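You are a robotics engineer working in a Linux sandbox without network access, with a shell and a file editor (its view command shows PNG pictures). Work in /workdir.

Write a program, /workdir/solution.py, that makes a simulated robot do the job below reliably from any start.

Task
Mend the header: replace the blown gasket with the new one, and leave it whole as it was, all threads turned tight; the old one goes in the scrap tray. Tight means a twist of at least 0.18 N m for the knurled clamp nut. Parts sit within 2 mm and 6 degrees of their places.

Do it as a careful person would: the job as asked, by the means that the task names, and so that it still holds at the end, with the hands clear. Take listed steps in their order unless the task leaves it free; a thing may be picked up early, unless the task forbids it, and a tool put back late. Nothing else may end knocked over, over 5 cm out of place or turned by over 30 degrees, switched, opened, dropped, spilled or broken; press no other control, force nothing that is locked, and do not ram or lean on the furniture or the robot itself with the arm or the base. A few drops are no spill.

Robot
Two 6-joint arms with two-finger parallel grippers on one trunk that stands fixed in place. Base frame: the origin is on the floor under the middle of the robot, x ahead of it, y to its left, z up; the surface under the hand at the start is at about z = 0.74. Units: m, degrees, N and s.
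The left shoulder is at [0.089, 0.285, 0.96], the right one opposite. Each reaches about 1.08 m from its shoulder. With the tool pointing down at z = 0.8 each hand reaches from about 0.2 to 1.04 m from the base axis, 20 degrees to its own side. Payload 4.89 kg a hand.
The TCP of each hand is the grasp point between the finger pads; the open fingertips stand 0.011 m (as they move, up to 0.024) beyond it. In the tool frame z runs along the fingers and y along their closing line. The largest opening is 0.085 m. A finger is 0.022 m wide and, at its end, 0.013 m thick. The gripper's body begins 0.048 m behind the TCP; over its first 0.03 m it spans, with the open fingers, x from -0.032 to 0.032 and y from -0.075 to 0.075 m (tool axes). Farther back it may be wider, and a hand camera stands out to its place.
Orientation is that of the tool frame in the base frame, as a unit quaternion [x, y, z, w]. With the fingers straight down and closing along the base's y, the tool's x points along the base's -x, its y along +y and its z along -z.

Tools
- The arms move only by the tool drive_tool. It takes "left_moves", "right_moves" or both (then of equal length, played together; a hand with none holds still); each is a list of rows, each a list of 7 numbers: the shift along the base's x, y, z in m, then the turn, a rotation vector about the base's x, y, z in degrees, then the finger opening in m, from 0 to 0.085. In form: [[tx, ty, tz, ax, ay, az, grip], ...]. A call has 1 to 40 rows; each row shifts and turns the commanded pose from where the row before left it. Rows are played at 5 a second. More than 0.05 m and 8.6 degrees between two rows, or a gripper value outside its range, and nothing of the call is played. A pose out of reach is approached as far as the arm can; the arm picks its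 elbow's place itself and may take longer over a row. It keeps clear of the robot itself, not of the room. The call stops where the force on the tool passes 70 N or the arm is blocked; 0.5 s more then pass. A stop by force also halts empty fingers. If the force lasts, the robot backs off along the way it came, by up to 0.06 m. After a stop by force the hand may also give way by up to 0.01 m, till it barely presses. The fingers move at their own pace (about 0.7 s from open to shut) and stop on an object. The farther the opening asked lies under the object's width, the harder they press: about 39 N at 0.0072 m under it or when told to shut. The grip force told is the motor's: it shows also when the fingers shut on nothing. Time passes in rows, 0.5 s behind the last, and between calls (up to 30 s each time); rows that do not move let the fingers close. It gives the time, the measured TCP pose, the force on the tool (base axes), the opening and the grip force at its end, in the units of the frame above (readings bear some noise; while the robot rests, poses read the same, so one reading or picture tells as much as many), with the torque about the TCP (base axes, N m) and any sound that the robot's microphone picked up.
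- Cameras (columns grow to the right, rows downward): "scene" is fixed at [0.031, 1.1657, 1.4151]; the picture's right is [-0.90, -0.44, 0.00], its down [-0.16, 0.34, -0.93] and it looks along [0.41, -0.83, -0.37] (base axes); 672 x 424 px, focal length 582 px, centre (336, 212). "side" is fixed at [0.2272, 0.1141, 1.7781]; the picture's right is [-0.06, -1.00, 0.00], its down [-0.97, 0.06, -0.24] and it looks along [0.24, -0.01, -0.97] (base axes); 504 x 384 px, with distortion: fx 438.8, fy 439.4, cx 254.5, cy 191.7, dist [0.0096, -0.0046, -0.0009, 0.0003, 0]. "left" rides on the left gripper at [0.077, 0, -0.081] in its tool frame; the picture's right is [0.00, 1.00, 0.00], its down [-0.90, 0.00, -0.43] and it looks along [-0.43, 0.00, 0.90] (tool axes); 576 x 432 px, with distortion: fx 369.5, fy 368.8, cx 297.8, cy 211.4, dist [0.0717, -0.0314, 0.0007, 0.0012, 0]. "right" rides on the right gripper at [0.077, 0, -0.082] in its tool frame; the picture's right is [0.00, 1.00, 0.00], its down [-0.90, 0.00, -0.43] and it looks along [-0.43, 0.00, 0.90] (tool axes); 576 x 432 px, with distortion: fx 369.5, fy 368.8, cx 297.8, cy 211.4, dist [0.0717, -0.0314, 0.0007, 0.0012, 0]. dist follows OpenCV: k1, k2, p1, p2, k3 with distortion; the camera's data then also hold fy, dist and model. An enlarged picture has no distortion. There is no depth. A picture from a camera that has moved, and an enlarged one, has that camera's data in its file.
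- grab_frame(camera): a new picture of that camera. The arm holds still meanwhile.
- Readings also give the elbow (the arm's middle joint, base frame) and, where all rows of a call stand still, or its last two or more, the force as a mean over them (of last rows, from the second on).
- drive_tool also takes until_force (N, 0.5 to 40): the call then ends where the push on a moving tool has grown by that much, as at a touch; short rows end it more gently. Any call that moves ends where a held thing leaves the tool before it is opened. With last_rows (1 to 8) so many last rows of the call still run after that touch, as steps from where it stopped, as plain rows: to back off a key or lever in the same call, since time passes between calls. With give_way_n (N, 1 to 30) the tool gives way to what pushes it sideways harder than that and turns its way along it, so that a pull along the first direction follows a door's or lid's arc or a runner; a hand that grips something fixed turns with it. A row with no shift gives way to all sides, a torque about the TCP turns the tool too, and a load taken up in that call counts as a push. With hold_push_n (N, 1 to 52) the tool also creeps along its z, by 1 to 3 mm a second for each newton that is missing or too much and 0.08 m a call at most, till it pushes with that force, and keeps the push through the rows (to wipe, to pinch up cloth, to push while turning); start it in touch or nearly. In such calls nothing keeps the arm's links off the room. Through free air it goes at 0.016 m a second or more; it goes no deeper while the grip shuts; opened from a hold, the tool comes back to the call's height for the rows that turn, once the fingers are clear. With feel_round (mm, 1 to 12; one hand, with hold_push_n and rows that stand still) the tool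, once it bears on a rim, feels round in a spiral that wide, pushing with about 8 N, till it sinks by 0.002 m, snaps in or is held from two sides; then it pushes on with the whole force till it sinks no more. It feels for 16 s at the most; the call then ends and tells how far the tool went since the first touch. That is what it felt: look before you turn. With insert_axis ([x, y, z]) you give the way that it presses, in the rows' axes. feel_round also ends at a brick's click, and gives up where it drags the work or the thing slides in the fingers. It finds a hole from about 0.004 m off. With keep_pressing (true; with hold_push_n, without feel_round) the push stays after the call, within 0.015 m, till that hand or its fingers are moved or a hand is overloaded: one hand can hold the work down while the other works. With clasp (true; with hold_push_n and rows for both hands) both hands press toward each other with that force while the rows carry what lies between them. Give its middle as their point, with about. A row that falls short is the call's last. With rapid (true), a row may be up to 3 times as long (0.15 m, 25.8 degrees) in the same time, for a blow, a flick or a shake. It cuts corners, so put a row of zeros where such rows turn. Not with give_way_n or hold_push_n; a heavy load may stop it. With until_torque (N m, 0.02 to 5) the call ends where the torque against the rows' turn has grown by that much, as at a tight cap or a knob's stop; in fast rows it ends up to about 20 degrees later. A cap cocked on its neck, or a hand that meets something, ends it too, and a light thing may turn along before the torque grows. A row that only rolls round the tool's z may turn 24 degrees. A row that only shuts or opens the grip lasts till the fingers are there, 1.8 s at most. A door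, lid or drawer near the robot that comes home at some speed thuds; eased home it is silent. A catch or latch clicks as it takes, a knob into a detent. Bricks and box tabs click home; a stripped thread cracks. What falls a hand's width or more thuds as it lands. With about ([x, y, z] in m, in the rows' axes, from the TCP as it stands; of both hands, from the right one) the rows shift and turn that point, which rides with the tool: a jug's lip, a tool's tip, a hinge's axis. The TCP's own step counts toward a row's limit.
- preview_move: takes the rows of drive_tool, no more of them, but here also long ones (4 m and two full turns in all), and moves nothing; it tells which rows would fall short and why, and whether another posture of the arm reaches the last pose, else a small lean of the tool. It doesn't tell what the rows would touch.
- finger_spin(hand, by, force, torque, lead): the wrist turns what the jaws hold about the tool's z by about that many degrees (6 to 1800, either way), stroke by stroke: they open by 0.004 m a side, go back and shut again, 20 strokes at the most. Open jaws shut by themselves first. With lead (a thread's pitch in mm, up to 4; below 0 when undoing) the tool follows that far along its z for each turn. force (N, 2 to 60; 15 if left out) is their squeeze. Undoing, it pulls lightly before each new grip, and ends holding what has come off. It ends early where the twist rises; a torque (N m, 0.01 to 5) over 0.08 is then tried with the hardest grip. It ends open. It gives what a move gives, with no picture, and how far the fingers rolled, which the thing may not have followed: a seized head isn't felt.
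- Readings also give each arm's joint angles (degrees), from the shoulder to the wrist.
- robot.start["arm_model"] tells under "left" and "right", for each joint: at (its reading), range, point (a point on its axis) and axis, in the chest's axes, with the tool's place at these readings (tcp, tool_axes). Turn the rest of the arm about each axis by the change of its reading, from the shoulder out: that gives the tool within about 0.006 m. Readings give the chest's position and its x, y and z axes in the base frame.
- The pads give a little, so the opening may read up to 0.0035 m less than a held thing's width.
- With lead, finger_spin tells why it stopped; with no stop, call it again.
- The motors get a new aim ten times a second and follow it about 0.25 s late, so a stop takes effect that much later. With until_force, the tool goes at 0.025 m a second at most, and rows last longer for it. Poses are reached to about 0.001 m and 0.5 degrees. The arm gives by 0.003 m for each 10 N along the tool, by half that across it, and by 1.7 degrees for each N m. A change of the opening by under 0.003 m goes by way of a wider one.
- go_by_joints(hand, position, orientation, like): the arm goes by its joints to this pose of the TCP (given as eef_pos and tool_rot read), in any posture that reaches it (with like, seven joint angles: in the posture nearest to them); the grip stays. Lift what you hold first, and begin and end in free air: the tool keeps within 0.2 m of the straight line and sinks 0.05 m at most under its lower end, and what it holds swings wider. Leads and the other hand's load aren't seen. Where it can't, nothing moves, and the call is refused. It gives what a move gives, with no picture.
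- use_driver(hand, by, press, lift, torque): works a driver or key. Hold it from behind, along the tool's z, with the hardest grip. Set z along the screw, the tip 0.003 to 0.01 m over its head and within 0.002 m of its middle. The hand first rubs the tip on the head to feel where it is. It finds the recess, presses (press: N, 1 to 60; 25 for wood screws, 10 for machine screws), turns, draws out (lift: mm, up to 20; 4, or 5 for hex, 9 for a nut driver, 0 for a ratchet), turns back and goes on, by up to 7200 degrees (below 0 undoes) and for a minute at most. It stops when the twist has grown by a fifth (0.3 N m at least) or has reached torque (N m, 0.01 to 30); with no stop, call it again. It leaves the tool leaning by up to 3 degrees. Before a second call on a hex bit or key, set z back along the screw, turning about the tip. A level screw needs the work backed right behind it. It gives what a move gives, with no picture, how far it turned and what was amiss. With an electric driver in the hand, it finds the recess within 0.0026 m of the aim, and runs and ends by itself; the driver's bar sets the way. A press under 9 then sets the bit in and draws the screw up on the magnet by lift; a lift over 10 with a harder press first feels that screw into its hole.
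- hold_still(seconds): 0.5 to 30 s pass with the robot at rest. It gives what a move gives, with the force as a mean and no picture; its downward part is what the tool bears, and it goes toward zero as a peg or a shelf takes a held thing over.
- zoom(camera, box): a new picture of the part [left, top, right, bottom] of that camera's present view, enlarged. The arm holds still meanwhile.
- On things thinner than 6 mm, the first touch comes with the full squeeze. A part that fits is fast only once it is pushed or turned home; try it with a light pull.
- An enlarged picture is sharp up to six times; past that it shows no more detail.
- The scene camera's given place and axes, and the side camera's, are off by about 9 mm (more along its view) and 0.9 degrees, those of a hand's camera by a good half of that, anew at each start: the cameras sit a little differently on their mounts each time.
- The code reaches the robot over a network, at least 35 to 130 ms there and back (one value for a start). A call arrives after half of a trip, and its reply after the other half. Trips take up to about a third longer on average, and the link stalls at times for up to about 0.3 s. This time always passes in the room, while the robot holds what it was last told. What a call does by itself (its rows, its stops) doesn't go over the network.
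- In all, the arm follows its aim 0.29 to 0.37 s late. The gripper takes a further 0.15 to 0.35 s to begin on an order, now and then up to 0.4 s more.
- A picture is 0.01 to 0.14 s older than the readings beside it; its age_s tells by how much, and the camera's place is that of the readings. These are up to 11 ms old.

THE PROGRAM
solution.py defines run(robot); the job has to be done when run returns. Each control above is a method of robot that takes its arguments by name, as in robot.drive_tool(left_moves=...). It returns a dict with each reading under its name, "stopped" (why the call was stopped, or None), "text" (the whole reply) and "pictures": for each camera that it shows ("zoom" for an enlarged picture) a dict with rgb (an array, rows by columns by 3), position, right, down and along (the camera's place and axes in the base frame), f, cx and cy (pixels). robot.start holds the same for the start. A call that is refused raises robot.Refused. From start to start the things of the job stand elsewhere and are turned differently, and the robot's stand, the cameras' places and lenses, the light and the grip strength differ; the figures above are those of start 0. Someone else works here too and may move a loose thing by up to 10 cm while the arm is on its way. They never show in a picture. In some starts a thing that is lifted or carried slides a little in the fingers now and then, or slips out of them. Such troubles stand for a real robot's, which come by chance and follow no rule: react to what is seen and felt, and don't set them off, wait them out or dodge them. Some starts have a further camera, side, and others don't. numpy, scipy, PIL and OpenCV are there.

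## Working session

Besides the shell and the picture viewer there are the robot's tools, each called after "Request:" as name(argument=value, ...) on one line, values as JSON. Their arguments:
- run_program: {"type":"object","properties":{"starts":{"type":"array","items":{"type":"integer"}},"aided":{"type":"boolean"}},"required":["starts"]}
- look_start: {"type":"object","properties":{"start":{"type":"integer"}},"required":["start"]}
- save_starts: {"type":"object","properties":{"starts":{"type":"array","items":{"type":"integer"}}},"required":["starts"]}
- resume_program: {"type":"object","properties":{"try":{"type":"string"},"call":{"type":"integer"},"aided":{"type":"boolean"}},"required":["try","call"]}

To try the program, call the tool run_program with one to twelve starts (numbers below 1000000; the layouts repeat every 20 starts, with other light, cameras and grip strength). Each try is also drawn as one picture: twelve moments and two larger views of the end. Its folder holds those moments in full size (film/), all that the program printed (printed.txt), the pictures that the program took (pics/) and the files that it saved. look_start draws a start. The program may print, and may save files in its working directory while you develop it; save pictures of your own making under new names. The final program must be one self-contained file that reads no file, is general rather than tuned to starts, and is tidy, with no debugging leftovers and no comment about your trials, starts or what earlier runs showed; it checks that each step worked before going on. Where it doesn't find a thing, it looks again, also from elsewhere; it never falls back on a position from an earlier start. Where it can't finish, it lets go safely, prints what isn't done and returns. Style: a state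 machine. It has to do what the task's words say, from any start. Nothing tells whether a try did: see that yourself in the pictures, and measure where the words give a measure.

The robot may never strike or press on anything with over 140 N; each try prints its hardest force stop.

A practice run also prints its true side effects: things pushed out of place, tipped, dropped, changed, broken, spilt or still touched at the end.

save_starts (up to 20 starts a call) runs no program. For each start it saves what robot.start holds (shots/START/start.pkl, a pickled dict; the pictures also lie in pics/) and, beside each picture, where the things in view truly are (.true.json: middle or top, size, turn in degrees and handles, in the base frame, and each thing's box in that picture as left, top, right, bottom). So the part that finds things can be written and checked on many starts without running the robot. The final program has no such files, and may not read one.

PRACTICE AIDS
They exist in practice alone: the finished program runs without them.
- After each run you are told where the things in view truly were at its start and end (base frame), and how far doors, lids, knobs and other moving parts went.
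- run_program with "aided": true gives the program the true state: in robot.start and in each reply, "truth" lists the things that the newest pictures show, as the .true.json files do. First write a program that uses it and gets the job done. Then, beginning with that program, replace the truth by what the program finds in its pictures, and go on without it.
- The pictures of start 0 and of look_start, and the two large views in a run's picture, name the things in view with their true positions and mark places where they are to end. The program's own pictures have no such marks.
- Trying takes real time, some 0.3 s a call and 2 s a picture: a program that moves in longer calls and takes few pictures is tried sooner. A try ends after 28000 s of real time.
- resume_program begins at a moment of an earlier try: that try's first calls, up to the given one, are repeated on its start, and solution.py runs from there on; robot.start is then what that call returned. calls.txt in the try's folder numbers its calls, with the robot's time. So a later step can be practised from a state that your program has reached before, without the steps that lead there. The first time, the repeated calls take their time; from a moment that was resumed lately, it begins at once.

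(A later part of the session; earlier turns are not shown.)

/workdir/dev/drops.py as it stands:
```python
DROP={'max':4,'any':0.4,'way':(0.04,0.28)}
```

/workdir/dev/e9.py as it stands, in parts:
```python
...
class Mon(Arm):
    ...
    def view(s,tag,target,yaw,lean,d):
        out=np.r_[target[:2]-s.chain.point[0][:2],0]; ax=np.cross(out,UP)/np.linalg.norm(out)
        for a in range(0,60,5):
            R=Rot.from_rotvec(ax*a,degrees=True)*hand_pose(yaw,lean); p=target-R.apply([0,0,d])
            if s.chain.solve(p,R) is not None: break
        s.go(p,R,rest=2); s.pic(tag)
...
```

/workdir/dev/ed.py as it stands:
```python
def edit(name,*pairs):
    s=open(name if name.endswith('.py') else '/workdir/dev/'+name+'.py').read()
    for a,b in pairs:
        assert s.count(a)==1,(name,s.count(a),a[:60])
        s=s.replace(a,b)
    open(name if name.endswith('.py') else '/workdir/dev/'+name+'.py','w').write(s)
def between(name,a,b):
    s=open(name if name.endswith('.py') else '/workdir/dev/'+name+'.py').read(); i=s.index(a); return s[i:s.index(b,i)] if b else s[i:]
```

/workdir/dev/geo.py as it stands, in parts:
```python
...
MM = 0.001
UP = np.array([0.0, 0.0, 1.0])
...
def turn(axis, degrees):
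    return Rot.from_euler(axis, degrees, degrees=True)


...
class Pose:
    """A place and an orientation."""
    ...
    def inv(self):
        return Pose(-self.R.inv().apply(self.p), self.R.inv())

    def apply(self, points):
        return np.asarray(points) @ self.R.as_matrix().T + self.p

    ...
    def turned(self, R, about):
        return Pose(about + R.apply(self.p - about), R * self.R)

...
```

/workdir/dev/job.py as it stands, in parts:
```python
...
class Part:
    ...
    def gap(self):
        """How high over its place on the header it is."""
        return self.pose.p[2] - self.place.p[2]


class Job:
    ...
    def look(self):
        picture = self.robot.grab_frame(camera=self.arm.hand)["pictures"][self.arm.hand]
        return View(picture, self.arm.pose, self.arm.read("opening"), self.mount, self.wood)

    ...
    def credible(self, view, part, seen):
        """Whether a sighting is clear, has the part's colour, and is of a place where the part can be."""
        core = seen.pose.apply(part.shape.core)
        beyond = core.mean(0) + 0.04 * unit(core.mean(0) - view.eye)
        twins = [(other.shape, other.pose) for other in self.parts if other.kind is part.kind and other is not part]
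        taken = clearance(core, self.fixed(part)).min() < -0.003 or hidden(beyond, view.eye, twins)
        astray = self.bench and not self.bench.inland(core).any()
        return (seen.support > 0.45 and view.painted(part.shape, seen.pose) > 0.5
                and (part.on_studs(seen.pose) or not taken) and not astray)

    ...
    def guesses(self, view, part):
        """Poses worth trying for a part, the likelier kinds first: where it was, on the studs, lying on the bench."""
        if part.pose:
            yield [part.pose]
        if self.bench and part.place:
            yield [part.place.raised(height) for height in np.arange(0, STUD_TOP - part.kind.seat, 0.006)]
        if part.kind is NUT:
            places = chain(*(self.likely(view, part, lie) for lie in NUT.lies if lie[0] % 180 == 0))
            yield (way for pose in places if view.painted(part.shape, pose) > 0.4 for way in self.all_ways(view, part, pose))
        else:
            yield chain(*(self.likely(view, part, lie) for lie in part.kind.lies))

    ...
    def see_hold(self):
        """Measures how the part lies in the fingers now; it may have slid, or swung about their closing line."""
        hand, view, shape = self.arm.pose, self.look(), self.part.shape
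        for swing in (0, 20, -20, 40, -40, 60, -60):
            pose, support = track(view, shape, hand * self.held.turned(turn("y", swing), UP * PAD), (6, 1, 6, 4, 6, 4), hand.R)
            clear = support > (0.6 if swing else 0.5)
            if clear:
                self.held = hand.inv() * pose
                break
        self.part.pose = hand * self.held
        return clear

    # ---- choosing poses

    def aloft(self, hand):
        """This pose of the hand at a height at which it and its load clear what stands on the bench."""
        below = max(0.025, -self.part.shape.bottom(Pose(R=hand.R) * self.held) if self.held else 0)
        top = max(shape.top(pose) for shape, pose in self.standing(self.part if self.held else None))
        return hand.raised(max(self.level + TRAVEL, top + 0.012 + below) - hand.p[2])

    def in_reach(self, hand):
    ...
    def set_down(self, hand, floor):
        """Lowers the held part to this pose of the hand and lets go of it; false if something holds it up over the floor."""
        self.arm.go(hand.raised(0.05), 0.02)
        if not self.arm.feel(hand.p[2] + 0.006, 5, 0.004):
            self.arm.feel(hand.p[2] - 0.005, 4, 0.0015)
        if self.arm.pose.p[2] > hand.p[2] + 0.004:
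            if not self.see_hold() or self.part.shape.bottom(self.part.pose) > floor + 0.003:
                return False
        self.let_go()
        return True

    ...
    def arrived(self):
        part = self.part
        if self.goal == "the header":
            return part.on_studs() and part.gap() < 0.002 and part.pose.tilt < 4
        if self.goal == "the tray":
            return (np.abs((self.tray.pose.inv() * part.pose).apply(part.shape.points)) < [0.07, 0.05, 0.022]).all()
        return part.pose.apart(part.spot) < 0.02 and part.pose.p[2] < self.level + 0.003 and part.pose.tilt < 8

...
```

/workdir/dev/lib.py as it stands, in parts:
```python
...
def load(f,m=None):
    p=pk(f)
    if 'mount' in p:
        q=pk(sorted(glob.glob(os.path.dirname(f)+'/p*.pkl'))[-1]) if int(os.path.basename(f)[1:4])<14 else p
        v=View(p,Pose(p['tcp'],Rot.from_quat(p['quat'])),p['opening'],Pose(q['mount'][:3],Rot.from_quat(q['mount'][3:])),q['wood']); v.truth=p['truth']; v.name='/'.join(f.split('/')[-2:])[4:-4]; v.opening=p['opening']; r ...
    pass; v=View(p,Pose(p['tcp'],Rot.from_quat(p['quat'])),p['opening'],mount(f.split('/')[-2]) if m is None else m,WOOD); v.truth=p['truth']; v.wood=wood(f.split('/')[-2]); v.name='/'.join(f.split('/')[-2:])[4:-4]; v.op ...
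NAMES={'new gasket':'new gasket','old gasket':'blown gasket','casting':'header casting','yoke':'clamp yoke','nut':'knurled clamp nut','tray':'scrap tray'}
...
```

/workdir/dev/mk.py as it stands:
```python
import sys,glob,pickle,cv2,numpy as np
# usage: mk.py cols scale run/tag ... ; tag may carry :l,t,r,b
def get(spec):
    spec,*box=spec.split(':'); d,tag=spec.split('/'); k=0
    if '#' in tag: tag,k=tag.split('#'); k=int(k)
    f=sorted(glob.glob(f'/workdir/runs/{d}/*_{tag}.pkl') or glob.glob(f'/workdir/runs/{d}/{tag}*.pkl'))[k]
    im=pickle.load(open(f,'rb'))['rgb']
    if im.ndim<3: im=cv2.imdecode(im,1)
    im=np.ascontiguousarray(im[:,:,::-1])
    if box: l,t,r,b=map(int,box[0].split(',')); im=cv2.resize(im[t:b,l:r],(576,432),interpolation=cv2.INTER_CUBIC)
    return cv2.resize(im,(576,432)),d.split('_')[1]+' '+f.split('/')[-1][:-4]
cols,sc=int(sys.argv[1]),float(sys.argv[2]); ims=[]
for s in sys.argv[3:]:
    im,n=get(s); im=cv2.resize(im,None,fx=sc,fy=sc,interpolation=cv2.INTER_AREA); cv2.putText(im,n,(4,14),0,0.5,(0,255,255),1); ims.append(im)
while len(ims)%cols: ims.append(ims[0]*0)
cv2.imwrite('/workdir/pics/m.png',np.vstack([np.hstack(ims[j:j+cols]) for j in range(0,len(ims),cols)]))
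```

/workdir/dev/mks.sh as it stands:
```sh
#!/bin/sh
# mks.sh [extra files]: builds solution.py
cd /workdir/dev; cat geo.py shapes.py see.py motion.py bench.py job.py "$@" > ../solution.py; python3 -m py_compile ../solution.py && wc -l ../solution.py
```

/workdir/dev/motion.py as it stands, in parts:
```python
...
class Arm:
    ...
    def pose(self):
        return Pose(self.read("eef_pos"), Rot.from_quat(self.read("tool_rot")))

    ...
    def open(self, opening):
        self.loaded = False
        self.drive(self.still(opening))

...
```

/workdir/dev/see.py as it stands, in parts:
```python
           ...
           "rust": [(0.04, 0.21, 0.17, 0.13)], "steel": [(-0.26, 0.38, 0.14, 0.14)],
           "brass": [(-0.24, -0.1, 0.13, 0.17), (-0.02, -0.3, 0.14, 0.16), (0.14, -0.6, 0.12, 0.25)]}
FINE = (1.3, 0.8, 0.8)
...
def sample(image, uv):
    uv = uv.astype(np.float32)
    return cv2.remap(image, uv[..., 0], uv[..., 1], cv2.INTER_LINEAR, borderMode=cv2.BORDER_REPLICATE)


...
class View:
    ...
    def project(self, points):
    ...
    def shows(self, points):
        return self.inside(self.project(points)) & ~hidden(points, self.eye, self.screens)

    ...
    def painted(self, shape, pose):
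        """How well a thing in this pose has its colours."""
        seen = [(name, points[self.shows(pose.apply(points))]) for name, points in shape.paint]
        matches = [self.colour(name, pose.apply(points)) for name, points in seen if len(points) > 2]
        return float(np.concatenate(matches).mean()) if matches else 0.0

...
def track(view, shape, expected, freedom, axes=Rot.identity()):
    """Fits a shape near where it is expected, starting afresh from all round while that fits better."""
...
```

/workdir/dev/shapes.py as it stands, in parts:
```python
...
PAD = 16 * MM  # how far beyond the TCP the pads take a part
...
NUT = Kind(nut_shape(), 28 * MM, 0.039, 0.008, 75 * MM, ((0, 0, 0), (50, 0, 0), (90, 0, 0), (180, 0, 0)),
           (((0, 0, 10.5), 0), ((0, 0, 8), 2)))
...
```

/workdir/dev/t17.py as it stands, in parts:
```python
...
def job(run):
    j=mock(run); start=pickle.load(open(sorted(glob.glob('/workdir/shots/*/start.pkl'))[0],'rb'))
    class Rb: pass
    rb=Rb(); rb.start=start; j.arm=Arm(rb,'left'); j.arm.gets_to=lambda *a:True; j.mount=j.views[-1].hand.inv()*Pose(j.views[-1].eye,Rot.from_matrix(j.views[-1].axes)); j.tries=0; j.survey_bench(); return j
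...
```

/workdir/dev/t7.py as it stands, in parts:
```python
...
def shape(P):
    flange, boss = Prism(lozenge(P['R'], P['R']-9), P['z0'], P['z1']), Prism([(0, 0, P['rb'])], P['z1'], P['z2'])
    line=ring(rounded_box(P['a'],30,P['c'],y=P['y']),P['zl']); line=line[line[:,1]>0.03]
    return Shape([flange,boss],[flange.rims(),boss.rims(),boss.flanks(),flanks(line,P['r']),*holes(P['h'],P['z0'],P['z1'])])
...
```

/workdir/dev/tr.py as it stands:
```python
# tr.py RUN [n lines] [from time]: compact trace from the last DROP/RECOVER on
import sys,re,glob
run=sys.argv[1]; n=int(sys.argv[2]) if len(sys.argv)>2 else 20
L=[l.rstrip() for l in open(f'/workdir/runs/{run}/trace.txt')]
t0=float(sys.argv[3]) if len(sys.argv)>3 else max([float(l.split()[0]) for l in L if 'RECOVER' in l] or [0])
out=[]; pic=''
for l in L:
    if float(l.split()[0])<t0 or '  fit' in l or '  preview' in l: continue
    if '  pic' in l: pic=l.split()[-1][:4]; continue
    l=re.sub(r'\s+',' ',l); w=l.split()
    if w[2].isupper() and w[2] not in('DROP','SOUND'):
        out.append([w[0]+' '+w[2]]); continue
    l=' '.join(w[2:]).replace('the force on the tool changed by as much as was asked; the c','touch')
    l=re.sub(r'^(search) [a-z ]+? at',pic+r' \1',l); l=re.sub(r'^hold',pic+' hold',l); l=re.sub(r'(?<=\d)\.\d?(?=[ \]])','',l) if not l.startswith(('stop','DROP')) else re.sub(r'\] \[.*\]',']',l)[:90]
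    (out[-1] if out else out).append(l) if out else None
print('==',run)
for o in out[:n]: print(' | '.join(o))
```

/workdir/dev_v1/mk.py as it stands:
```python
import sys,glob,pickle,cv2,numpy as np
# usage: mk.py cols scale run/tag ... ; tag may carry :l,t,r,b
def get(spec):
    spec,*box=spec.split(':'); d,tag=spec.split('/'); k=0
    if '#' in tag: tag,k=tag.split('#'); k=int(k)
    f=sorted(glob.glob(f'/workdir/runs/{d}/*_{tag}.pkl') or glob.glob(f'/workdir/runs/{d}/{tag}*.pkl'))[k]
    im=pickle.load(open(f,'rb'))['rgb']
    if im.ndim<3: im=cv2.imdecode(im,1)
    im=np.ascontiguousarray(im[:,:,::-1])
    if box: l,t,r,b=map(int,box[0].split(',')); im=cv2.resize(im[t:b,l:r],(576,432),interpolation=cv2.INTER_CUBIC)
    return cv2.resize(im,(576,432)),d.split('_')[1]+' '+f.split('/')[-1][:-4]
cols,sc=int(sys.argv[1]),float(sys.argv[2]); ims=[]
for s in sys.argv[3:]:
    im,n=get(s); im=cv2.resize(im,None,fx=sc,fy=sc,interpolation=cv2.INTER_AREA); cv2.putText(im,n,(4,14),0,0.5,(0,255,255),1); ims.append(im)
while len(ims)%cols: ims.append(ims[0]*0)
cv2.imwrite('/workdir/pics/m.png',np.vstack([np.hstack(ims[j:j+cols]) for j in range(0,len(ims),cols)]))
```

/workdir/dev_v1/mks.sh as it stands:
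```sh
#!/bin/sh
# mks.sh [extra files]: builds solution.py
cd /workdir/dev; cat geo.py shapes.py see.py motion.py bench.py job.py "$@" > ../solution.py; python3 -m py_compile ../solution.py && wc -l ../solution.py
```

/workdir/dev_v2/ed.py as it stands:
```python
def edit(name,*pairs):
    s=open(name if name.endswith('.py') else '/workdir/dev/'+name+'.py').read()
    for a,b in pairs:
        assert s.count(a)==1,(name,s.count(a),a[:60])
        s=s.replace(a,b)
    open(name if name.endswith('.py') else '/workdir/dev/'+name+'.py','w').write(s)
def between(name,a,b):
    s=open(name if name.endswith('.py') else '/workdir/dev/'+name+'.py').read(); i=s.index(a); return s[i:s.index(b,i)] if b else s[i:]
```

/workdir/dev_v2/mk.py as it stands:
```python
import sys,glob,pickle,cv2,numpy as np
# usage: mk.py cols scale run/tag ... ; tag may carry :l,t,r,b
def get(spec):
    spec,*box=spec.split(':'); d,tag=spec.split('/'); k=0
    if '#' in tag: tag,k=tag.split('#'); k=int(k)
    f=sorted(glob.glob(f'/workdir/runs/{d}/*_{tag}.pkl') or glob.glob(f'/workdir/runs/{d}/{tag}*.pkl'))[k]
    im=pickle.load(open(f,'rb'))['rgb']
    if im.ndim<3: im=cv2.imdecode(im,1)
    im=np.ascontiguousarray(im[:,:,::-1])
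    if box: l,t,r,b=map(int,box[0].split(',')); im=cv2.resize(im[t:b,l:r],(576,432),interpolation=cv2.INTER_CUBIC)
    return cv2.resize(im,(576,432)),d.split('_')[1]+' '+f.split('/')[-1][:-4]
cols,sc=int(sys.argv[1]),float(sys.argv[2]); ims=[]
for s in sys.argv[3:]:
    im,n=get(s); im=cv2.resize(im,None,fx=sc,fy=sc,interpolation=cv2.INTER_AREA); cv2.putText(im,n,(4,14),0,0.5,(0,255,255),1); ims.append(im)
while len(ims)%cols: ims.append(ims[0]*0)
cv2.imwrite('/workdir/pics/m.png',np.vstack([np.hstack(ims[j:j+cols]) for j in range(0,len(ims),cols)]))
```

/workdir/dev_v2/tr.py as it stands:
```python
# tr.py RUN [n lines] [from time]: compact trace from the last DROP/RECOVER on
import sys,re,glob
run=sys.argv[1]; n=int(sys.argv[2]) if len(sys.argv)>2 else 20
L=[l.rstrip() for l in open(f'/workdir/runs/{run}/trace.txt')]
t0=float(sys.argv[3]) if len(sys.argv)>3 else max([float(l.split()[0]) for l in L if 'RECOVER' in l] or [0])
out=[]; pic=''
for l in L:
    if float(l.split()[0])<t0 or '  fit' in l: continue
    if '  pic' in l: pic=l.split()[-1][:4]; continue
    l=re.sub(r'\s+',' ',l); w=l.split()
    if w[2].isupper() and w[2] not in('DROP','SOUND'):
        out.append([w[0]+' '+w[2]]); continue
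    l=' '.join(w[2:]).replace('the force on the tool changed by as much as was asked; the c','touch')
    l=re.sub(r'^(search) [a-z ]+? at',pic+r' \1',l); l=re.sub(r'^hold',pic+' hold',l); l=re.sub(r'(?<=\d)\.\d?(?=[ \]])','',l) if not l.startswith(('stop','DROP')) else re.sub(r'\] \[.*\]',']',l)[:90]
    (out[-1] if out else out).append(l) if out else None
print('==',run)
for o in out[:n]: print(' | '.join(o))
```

View /workdir/pics/m.png

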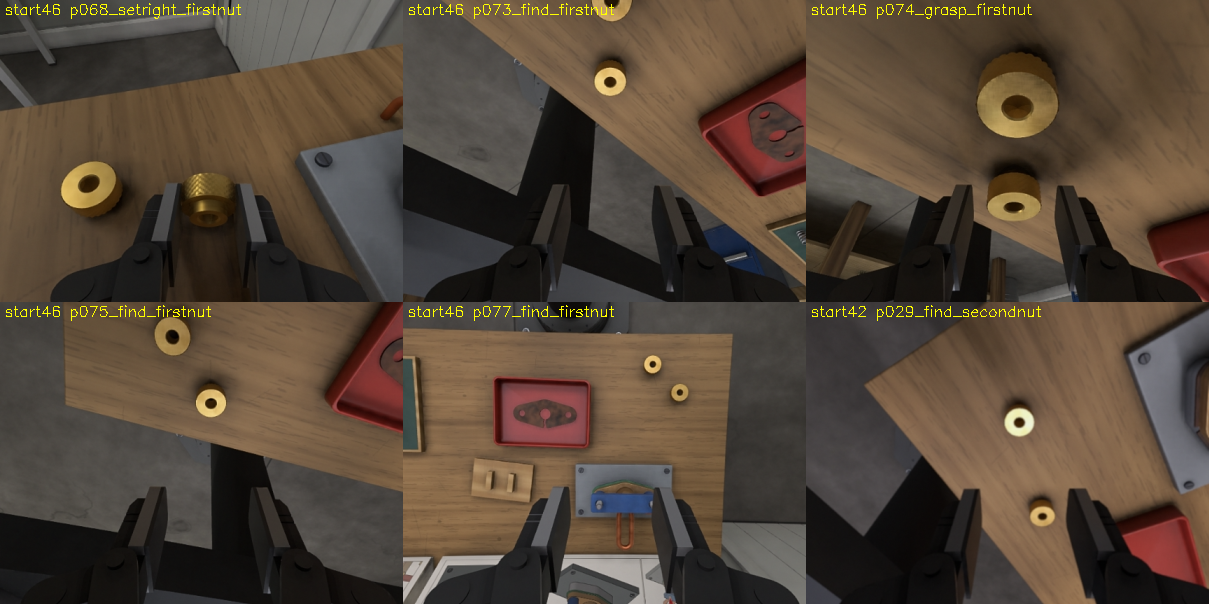

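```bash
cd /workdir/dev; cat > t21.py <<'EOF'
from lib import *
rows=[]; names=[]
for f in sorted(glob.glob('/workdir/runs/02[458]_*/p*nut.pkl')):
    st=os.path.basename(f).split('_')[1]
    if st not in ('find','grasp','screwdown','recover'): continue
    v=load(f)
    for t in v.truth or []:
        if t['name']!=NAMES['nut'] or t.get('tilt') not in (0,1,180): continue
        P=Pose(t['centre'],turn('x',t['tilt']))*Pose([0,0,-.008]); pts=P.apply(NUT.shape.paint[0][1]); ok=v.shows(pts)
        if ok.mean()<0.9: continue
        uv=v.project(pts[ok])[None]; rows.append(np.c_[sample(v.tint,uv)[0]-v.wood,sample(v.rgb.astype(np.float32),uv)[0]]); names.append((v.painted(NUT.shape,P),v.name))
pickle.dump((rows,names),open('/tmp/brass.pkl','wb'))
names2=sorted(names); print(len(names),np.percentile([n[0] for n in names],[0,1,2,5,10,25,50])); print([(round(a,2),b) for a,b in names2[:14]])
A=np.vstack(rows); H=np.histogram2d(A[:,1],A[:,0],bins=(np.arange(-1.0,0.35,0.1),np.arange(-0.45,0.4,0.05)))[0]
print('     ',*['%5.2f'%x for x in np.arange(-0.425,0.375,0.05)])
for y,h in zip(np.arange(-0.95,0.3,0.1),H): print('%5.2f'%y,*['%5d'%x for x in h])
EOF
python3 t21.py
```

```text
565 [0.29 0.4  0.49 0.68 0.78 0.89 0.97]
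[(0.29, 'start42/p028_find_secondnut'), (0.3, 'start27/p022_find_secondnut'), (0.33, 'start27/p019_recover_secondnut'), (0.34, 'start42/p029_find_secondnut'), (0.38, 'start46/p073_find_firstnut'), (0.4, 'start27/p028_find_secondnut'), (0.4, 'start31/p019_recover_firstnut'), (0.4, 'start27/p029_find_secondnut'), (0.44, 'start46/p070_find_firstnut'), (0.44, 'start46/p075_find_firstnut'), (0.48, 'start46/p076_find_firstnut'), (0.48, 'start46/p077_find_firstnut'), (0.5, 'start27/p021_recover_secondnut'), (0.51, 'start30/p020_grasp_secondnut')]
      -0.42 -0.38 -0.33 -0.28 -0.23 -0.18 -0.13 -0.08 -0.03  0.02  0.07  0.12  0.17  0.22  0.27  0.32
-0.95     0     0     0     0     0     0     0     0     0     0     0     0    11     5     3     3
-0.85     0     0     0     0     0     0     0     0     0     0     0     2    30     5     2     3
-0.75     0     0     0     0     0     0     0     0     0     0     0    20    67    18     1     0
-0.65     0     0     0     0     0     0     0     0     0     0     8    57   115    21     0     0
-0.55     0     0     0     0     0     0     0     0     0     0    37   139    86     4     3     0
-0.45     0     0     0     0     0     0     0     0     1    44   192    83    20     1     0     0
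-0.35     0     0     0     0     0     0     0     2   734   819   203    38     8     1     0     0
-0.25     0     0     0     0     1     7    23   699  7771   661    43    25     0     0     0     0
-0.15     0     0     0     1   153   100   254   833  1330    51    16     2     0     0     0     0
-0.05     0     0     0     5  1005   172   140    64    49     7     0     0     0     0     0     0
 0.05     0     0     0    32    58     8     5     4     0     0     0     0     0     0     0     0
 0.15     0     0     1    18    32     0     2     2     0     0     0     0     0     0     0     0
 0.25     0     0     0    11     0     2     1     0     0     0     0     0     0     0     0     0
```

```bash
cd /workdir/dev; cat > p2.py <<'EOF'
from ed import *
edit('see',('''"brass": [(-0.24, -0.1, 0.13, 0.17), (-0.02, -0.3, 0.14, 0.16), (0.14, -0.6, 0.12, 0.25)]}''','''"brass": [(-0.24, -0.05, 0.13, 0.2), (-0.12, -0.16, 0.12, 0.15), (-0.02, -0.28, 0.14, 0.17), (0.14, -0.6, 0.12, 0.28)]}'''))
edit('job',('''        return (seen.support > 0.45 and view.painted(part.shape, seen.pose) > 0.5
''','''        return (seen.support > 0.45 and view.painted(part.shape, seen.pose) > max(0.25, 1.05 - seen.support)
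'''),("part.gap() < 0.002 and part.pose.tilt < 4","part.gap() < 0.0035 and part.pose.tilt < 4"),
("if view.painted(part.shape, pose) > 0.4 for way","if view.painted(part.shape, pose) > 0.25 for way"))
EOF
python3 p2.py; python3 t21.py | head -2 | cut -c1-600; python3 t5.py 028_start{18,30,32,33,38,44} | cut -c1-190
```

```text
565 [0.54 0.77 0.83 0.89 0.93 0.97 0.99]
[(0.54, 'start30/p020_grasp_secondnut'), (0.61, 'start31/p019_recover_firstnut'), (0.69, 'start30/p022_grasp_secondnut'), (0.76, 'start42/p029_find_secondnut'), (0.76, 'start46/p066_grasp_firstnut'), (0.77, 'start31/p015_find_firstnut'), (0.77, 'start31/p022_find_firstnut'), (0.79, 'start36/p104_screwdown_secondnut'), (0.79, 'start27/p022_find_secondnut'), (0.82, 'start31/p020_find_firstnut'), (0.83, 'start27/p019_recover_secondnut'), (0.83, 'start18/p033_grasp_secondnut'), (0.83, 'start27/p022_find_secondnut'), (0.84, 'start31/p012_find_firstnut')]
028_start18 23.7 23.5
028_start30 18.9 20.6
028_start32 15.7 10.3
028_start33 13.5 12.5
028_start38 15.9 26.4
028_start44 16.7 15.5
('find bench', 'casting')    12 sup [0.54 0.62] paint 0.92 mean [-0.13  0.01  0.08  0.21  0.76] max [0.65 0.96 0.84 0.58 1.22]
('find bench', 'new gasket') 6 sup [0.96 0.97] paint 1.00 mean [ 0.39 -0.21  0.06 -0.09  0.09] max [0.7  0.64 0.69 0.56 0.16]
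('find bench', 'nut')        28 sup [0.74 0.87] paint 0.97 mean [ 0.03 -0.14 -0.59  0.01  0.15] max [0.97 0.69 1.1  0.39 0.25]
('find bench', 'old gasket') 7 sup [0.86 0.94] paint 0.96 mean [ 0.09  0.07 -0.72 -0.16  0.16] max [0.64 0.75 1.23 0.54 0.29]
('find bench', 'yoke')       12 sup [0.69 0.78] paint 0.97 mean [ 0.26 -0.14 -0.45 -0.01  0.28] max [0.68 0.4  1.06 0.23 0.67]
('find studs', 'casting')    12 sup [0.71 0.77] paint 0.93 mean [ 0.02 -0.03 -0.42 -0.02  0.66] max [1.   0.9  1.96 0.29 1.11]
('find studs', 'new gasket') 6 sup [0.78 0.95] paint 1.00 mean [ 0.2  -0.23 -0.34  0.05  0.15] max [0.73 0.92 0.89 0.66 0.25]
('find studs', 'nut')        30 sup [0.64 0.8 ] paint 0.95 mean [-0.03 -0.05 -0.61  0.08  0.39] max [0.32 0.31 2.13 0.5  1.05]
('find studs', 'old gasket') 6 sup [0.71 0.76] paint 0.95 mean [ 0.03 -0.22 -0.79 -0.24  0.21] max [0.19 1.18 1.85 0.75 0.39]
('find studs', 'yoke')       13 sup [0.66 0.88] paint 0.94 mean [-0.08 -0.21 -0.37 -0.09  0.56] max [0.19 1.   1.23 0.41 0.98]
('grasp bench', 'casting')   6 sup [0.68 0.7 ] paint 0.86 mean [-0.05 -0.08 -0.18  0.26  0.21] max [0.4  1.2  0.72 0.4  0.39]
('grasp bench', 'new gasket') 6 sup [0.91 0.93] paint 1.00 mean [ 0.24 -0.33 -0.28 -0.08  0.08] max [0.63 0.92 0.93 0.55 0.14]
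('grasp bench', 'nut')       14 sup [0.71 0.83] paint 0.83 mean [-0.06 -0.17 -0.59  0.09  0.15] max [0.8  0.76 1.11 0.46 0.28]
('grasp bench', 'yoke')      6 sup [0.79 0.93] paint 0.84 mean [ 0.03 -0.26 -0.47 -0.03  0.29] max [0.56 0.78 0.92 0.24 0.59]
('grasp studs', 'casting')   6 sup [0.76 0.77] paint 0.99 mean [ 0.03 -0.06 -0.18  0.15  0.57] max [0.31 0.3  0.83 0.28 0.79]
('grasp studs', 'old gasket') 6 sup [0.56 0.79] paint 0.94 mean [ 0.   -0.2  -0.94 -0.15  0.28] max [0.26 1.21 2.04 0.87 0.45]
('grasp studs', 'yoke')      7 sup [0.75 0.89] paint 1.00 mean [-0.06 -0.05 -1.04 -0.03  0.51] max [0.19 0.29 1.78 0.2  0.78]
('hand', 'casting')          62 sup [0.73 0.79] paint 0.83 mean [ 0.01 -0.07 -0.8   0.1   0.44] max [0.91 1.18 2.02 0.5  1.79]
('hand', 'new gasket')       25 sup [0.87 0.89] paint 1.00 mean [ 0.   -0.17 -0.71 -0.11  0.41] max [0.92 1.3  2.02 0.6  1.58]
('hand', 'nut')              79 sup [0.71 0.83] paint 0.82 mean [ 0.19 -0.12 -0.52 -0.02  0.53] max [1.14 1.8  1.99 0.42 1.66]
('hand', 'old gasket')       18 sup [0.79 0.87] paint 0.95 mean [ 0.01 -0.14 -1.35 -0.09  0.51] max [0.9  1.07 2.68 0.59 1.25]
('hand', 'yoke')             42 sup [0.8  0.89] paint 0.74 mean [-0.02 -0.07 -0.75 -0.07  0.63] max [1.04 1.21 2.   0.42 2.07]
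('screwdown studs', 'nut')   18 sup [0.7  0.78] paint 0.94 mean [-0.06 -0.05 -0.86  0.08  0.4 ] max [0.26 0.32 1.68 0.48 1.29]
('survey', 'new gasket')     6 sup [1. 1.] paint 1.00 mean [-0.14  0.01 -0.53 -0.12  0.81] max [0.67 0.45 1.61 0.77 1.04]
('survey', 'tray')           6 sup [1. 1.] paint 1.00 mean [ 0.9   1.36  0.02 -0.01  0.48] max [1.71 2.12 0.59 0.36 0.7 ]
```

```bash
cd /workdir/dev; python3 tr.py 028_start46 14 772 | cut -c1-300; python3 mk.py 3 0.7 028_start46/p080 028_start46/p082 028_start46/p084 028_start46/p085 028_start46/p087 028_start46/p090
```

```text
== 028_start46
787 GRASP | grip turn cost 31 yaw -88 lean 0 [384 216 768]
803 LIFT | p080 hold True [-2 0 24] at [384 213 863] yaw -54 tilt 30 err [-0 2 2] -0 tilt 1
809 SET_RIGHT | stop [0.597, 0.0579, 0.7691] touch | p081 hold True [-2 -0 24] at [597 67 746] yaw -62 tilt 1 err [0 0 3] -0 tilt 30 | p082 hold True [-2 0 24] at [596 67 866] yaw -63 tilt 0 err [0 1 3] 0 tilt 30
836 SET_RIGHT | stop [0.4398, 0.1717, 0.769] touch | p083 hold True [-3 0 24] at [436 161 746] yaw 103 tilt 0 err [ 0 -1 3] -0 tilt 31 | p084 hold True [-3 0 24] at [435 161 866] yaw 103 tilt 0 err [-0 -0 3] -0 tilt 31
864 SET_RIGHT | stop [0.5957, -0.0875, 0.7688] touch | p085 hold True [-3 0 24] at [597 -97 746] yaw 132 tilt 2 err [ 0 -1 3] -0 tilt 32 | p086 hold True [-3 0 24] at [597 -96 864] yaw 132 tilt 2 err [ 0 -0 2] -0 tilt 32
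887 SET_RIGHT | stop [0.4673, -0.0627, 0.7689] touch | p087 hold True [-3 0 24] at [468 -52 746] yaw -63 tilt 2 err [0 1 3] 0 tilt 32 | p088 hold True [-3 0 24] at [467 -53 866] yaw -63 tilt 2 err [0 0 3] 0 tilt 32
915 SET_RIGHT | stop [0.4877, 0.2617, 0.7688] touch | p089 hold True [-3 0 24] at [484 252 745] yaw 101 tilt 2 err [-0 -1 2] 0 tilt 32 | p090 hold True [-3 0 24] at [483 251 866] yaw 101 tilt 2 err [-0 -0 2] 0 tilt 32
940 SET_RIGHT | stop [0.5959, -0.1479, 0.7691] touch | p091 hold True [-3 0 24] at [ 597 -158 746] yaw 131 tilt 2 err [ 0 -0 3] 0 tilt 32 | p092 hold True [-3 0 24] at [ 597 -156 865] yaw 131 tilt 2 err [ 0 -0 3] 0 tilt 32
963 SET_RIGHT | stop [0.389, -0.0754, 0.7692] touch | p093 hold True [-3 0 24] at [399 -76 746] yaw -153 tilt 2 err [ 1 -0 3] 0 tilt 32 | p094 hold True [-3 0 24] at [397 -76 865] yaw -153 tilt 2 err [ 0 -0 3] 0 tilt 32
991 SET_RIGHT | stop [0.6193, -0.0151, 0.7691] touch | p095 hold True [-3 0 24] at [629 -15 746] yaw -153 tilt 2 err [ 0 -0 3] 0 tilt 32 | p096 hold True [-3 0 25] at [629 -15 865 ] yaw -153 tilt 2 err [0 0 3 ] 0 tilt 32
1012 SET_RIGHT | stop [0.371, 0.2309, 0.7692] touch | p097 hold True [-3 0 24] at [380 235 746] yaw -123 tilt 2 err [ 1 -0 3] 0 tilt 32 | p098 hold True [-3 0 24] at [380 235 865] yaw -123 tilt 2 err [1 0 4] 0 tilt 32
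1034 SET_RIGHT | stop [0.3689, 0.1152, 0.7692] touch | p099 hold True [-3 0 24] at [379 114 746] yaw -153 tilt 2 err [ 1 -0 3] 0 tilt 32 | p100 hold True [-3 0 25 ] at [379 114 864] yaw -153 tilt 1 err [ 1 -0 2] 0 tilt 32
1055 SET_RIGHT | stop [0.37, 0.0147, 0.7693] touch | p101 hold True [-3 0 25] at [380 14 746] yaw -153 tilt 1 err [ 1 -0 3] 0 tilt 32 | p102 hold True [-3 0 25 ] at [379 14 866] yaw -153 tilt 1 err [0 0 3] 0 tilt 32
1076 SET_RIGHT | stop [0.6353, -0.1782, 0.7708] touch | p103 hold True [-4 0 26 ] at [ 637 -187 746] yaw 130 tilt 2 err [-0 -0 3] 0 tilt 31 | p104 hold True [-4 0 25] at [ 636 -187 863] yaw 128 tilt 1 err [ 0 -1 3] 0 tilt 31
```

View /workdir/pics/m.png

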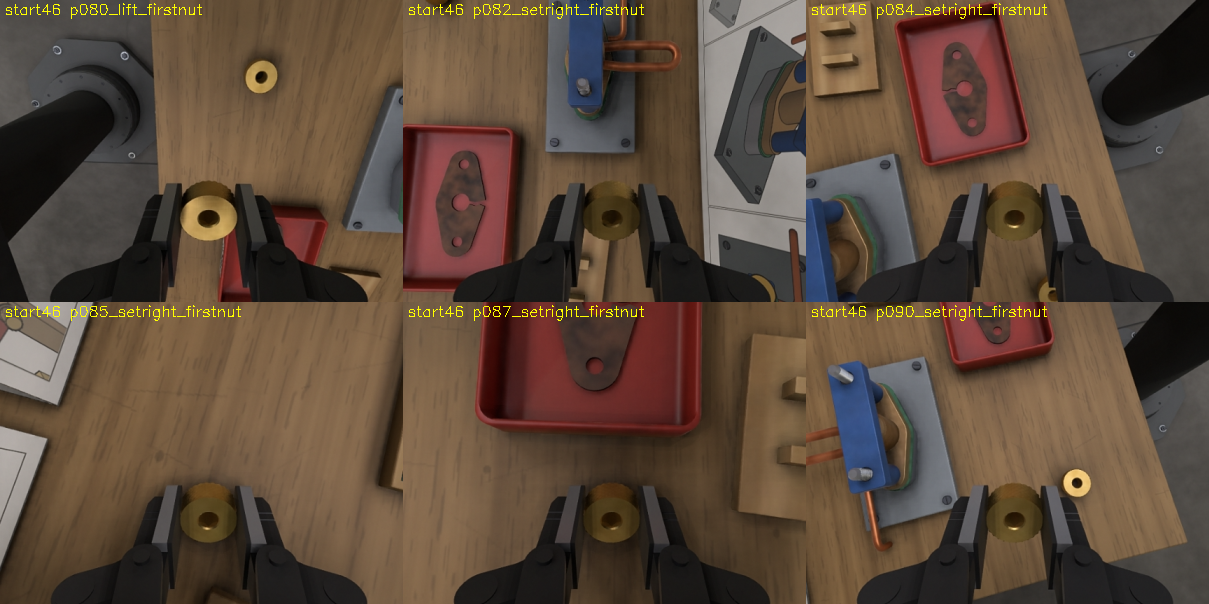

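```bash
cd /workdir/dev; cat > p3.py <<'EOF'
from ed import *
edit('job',(between('job','        hand, view, shape = self.arm.pose, self.look(), self.part.shape','    # ---- choosing'),'''        hand, view, best = self.arm.pose, self.look(), None
        for swing in (0, 20, -20, 40, -40, 60, -60):
            guess = hand * self.held.turned(turn("y", swing), UP * PAD)
            seen = track(view, self.part.shape, guess, (6, 1, 6, 4, 6, 4), hand.R)
            if seen.support > (max(0.6, best.support + 0.05 if best else 0) if swing else 0.5):
                best = seen
            if best and best.support > 0.7:
                break
        if best:
            self.held = hand.inv() * best.pose
        self.part.pose = hand * self.held
        return bool(best)

'''),
("        if self.arm.pose.p[2] > hand.p[2] + 0.004:\n","        if self.arm.pose.p[2] > hand.p[2] + (3 + 0.7 * self.tries) * MM:\n"))
EOF
python3 p3.py; cat > t22.py <<'EOF'
from t17 import *
j=job('028_start46'); j.part=j.parts[0]
for n in (80,82,85,90):
    v=load(glob.glob(f'../runs/028_start46/p{n:03d}*')[0]); j.look=lambda:v
    class A: pose=v.hand
    j.arm=A; j.held=Pose([-.002,0,.024],turn('y',-30)*turn('x',180)); 
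    for s in (-30,30):
        j.held=Pose([0,0,.026],turn('x',180)).turned(turn('y',s),UP*PAD); t0=time.time(); print(n,s,j.see_hold(),j.held.p*1e3,j.held.tilt,'%.1f'%(time.time()-t0))
EOF
python3 t22.py; echo "DROP={'max':4,'any':0.15,'yoke':0.45,'casting':0.35,'old gasket':0.5,'new gasket':0.5,'way':(0.04,0.25)}" > drops.py; ./mks.sh hook.py drops.py
```

```text
80 -30 True [-2.93  0.05 24.55] 149.0263537891434 0.6
80 30 True [-0.11  0.08 28.32] 179.03213140093317 1.5
82 -30 True [-0.88  0.06 28.91] 179.27856913749733 1.1
82 30 True [-0.62  0.06 28.72] 179.35175761448872 2.3
85 -30 True [-1.    0.07 29.15] 179.5844194889787 1.1
85 30 True [ 0.05  0.09 28.26] 178.72140890071788 1.9
90 -30 True [-1.36  0.06 29.41] 179.31134887938634 1.6
90 30 True [-0.22 -0.09 28.48] 178.5412799759443 3.2
1729 ../solution.py
```

```bash
cd /workdir/dev; python3 - <<'EOF'
from ed import *
edit('job',('''            if best and best.support > 0.7:
                break
        if best:
            self.held''','''            if best and best.support > 0.78:
                break
        if best:
            self.held'''))
EOF
python3 t22.py | head -2; ./mks.sh hook.py drops.py
```

```text
80 -30 True [-1.06  0.05 29.13] 179.26125002144428 1.2
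80 30 True [-0.11  0.08 28.32] 179.03213140093317 1.7
1729 ../solution.py
```

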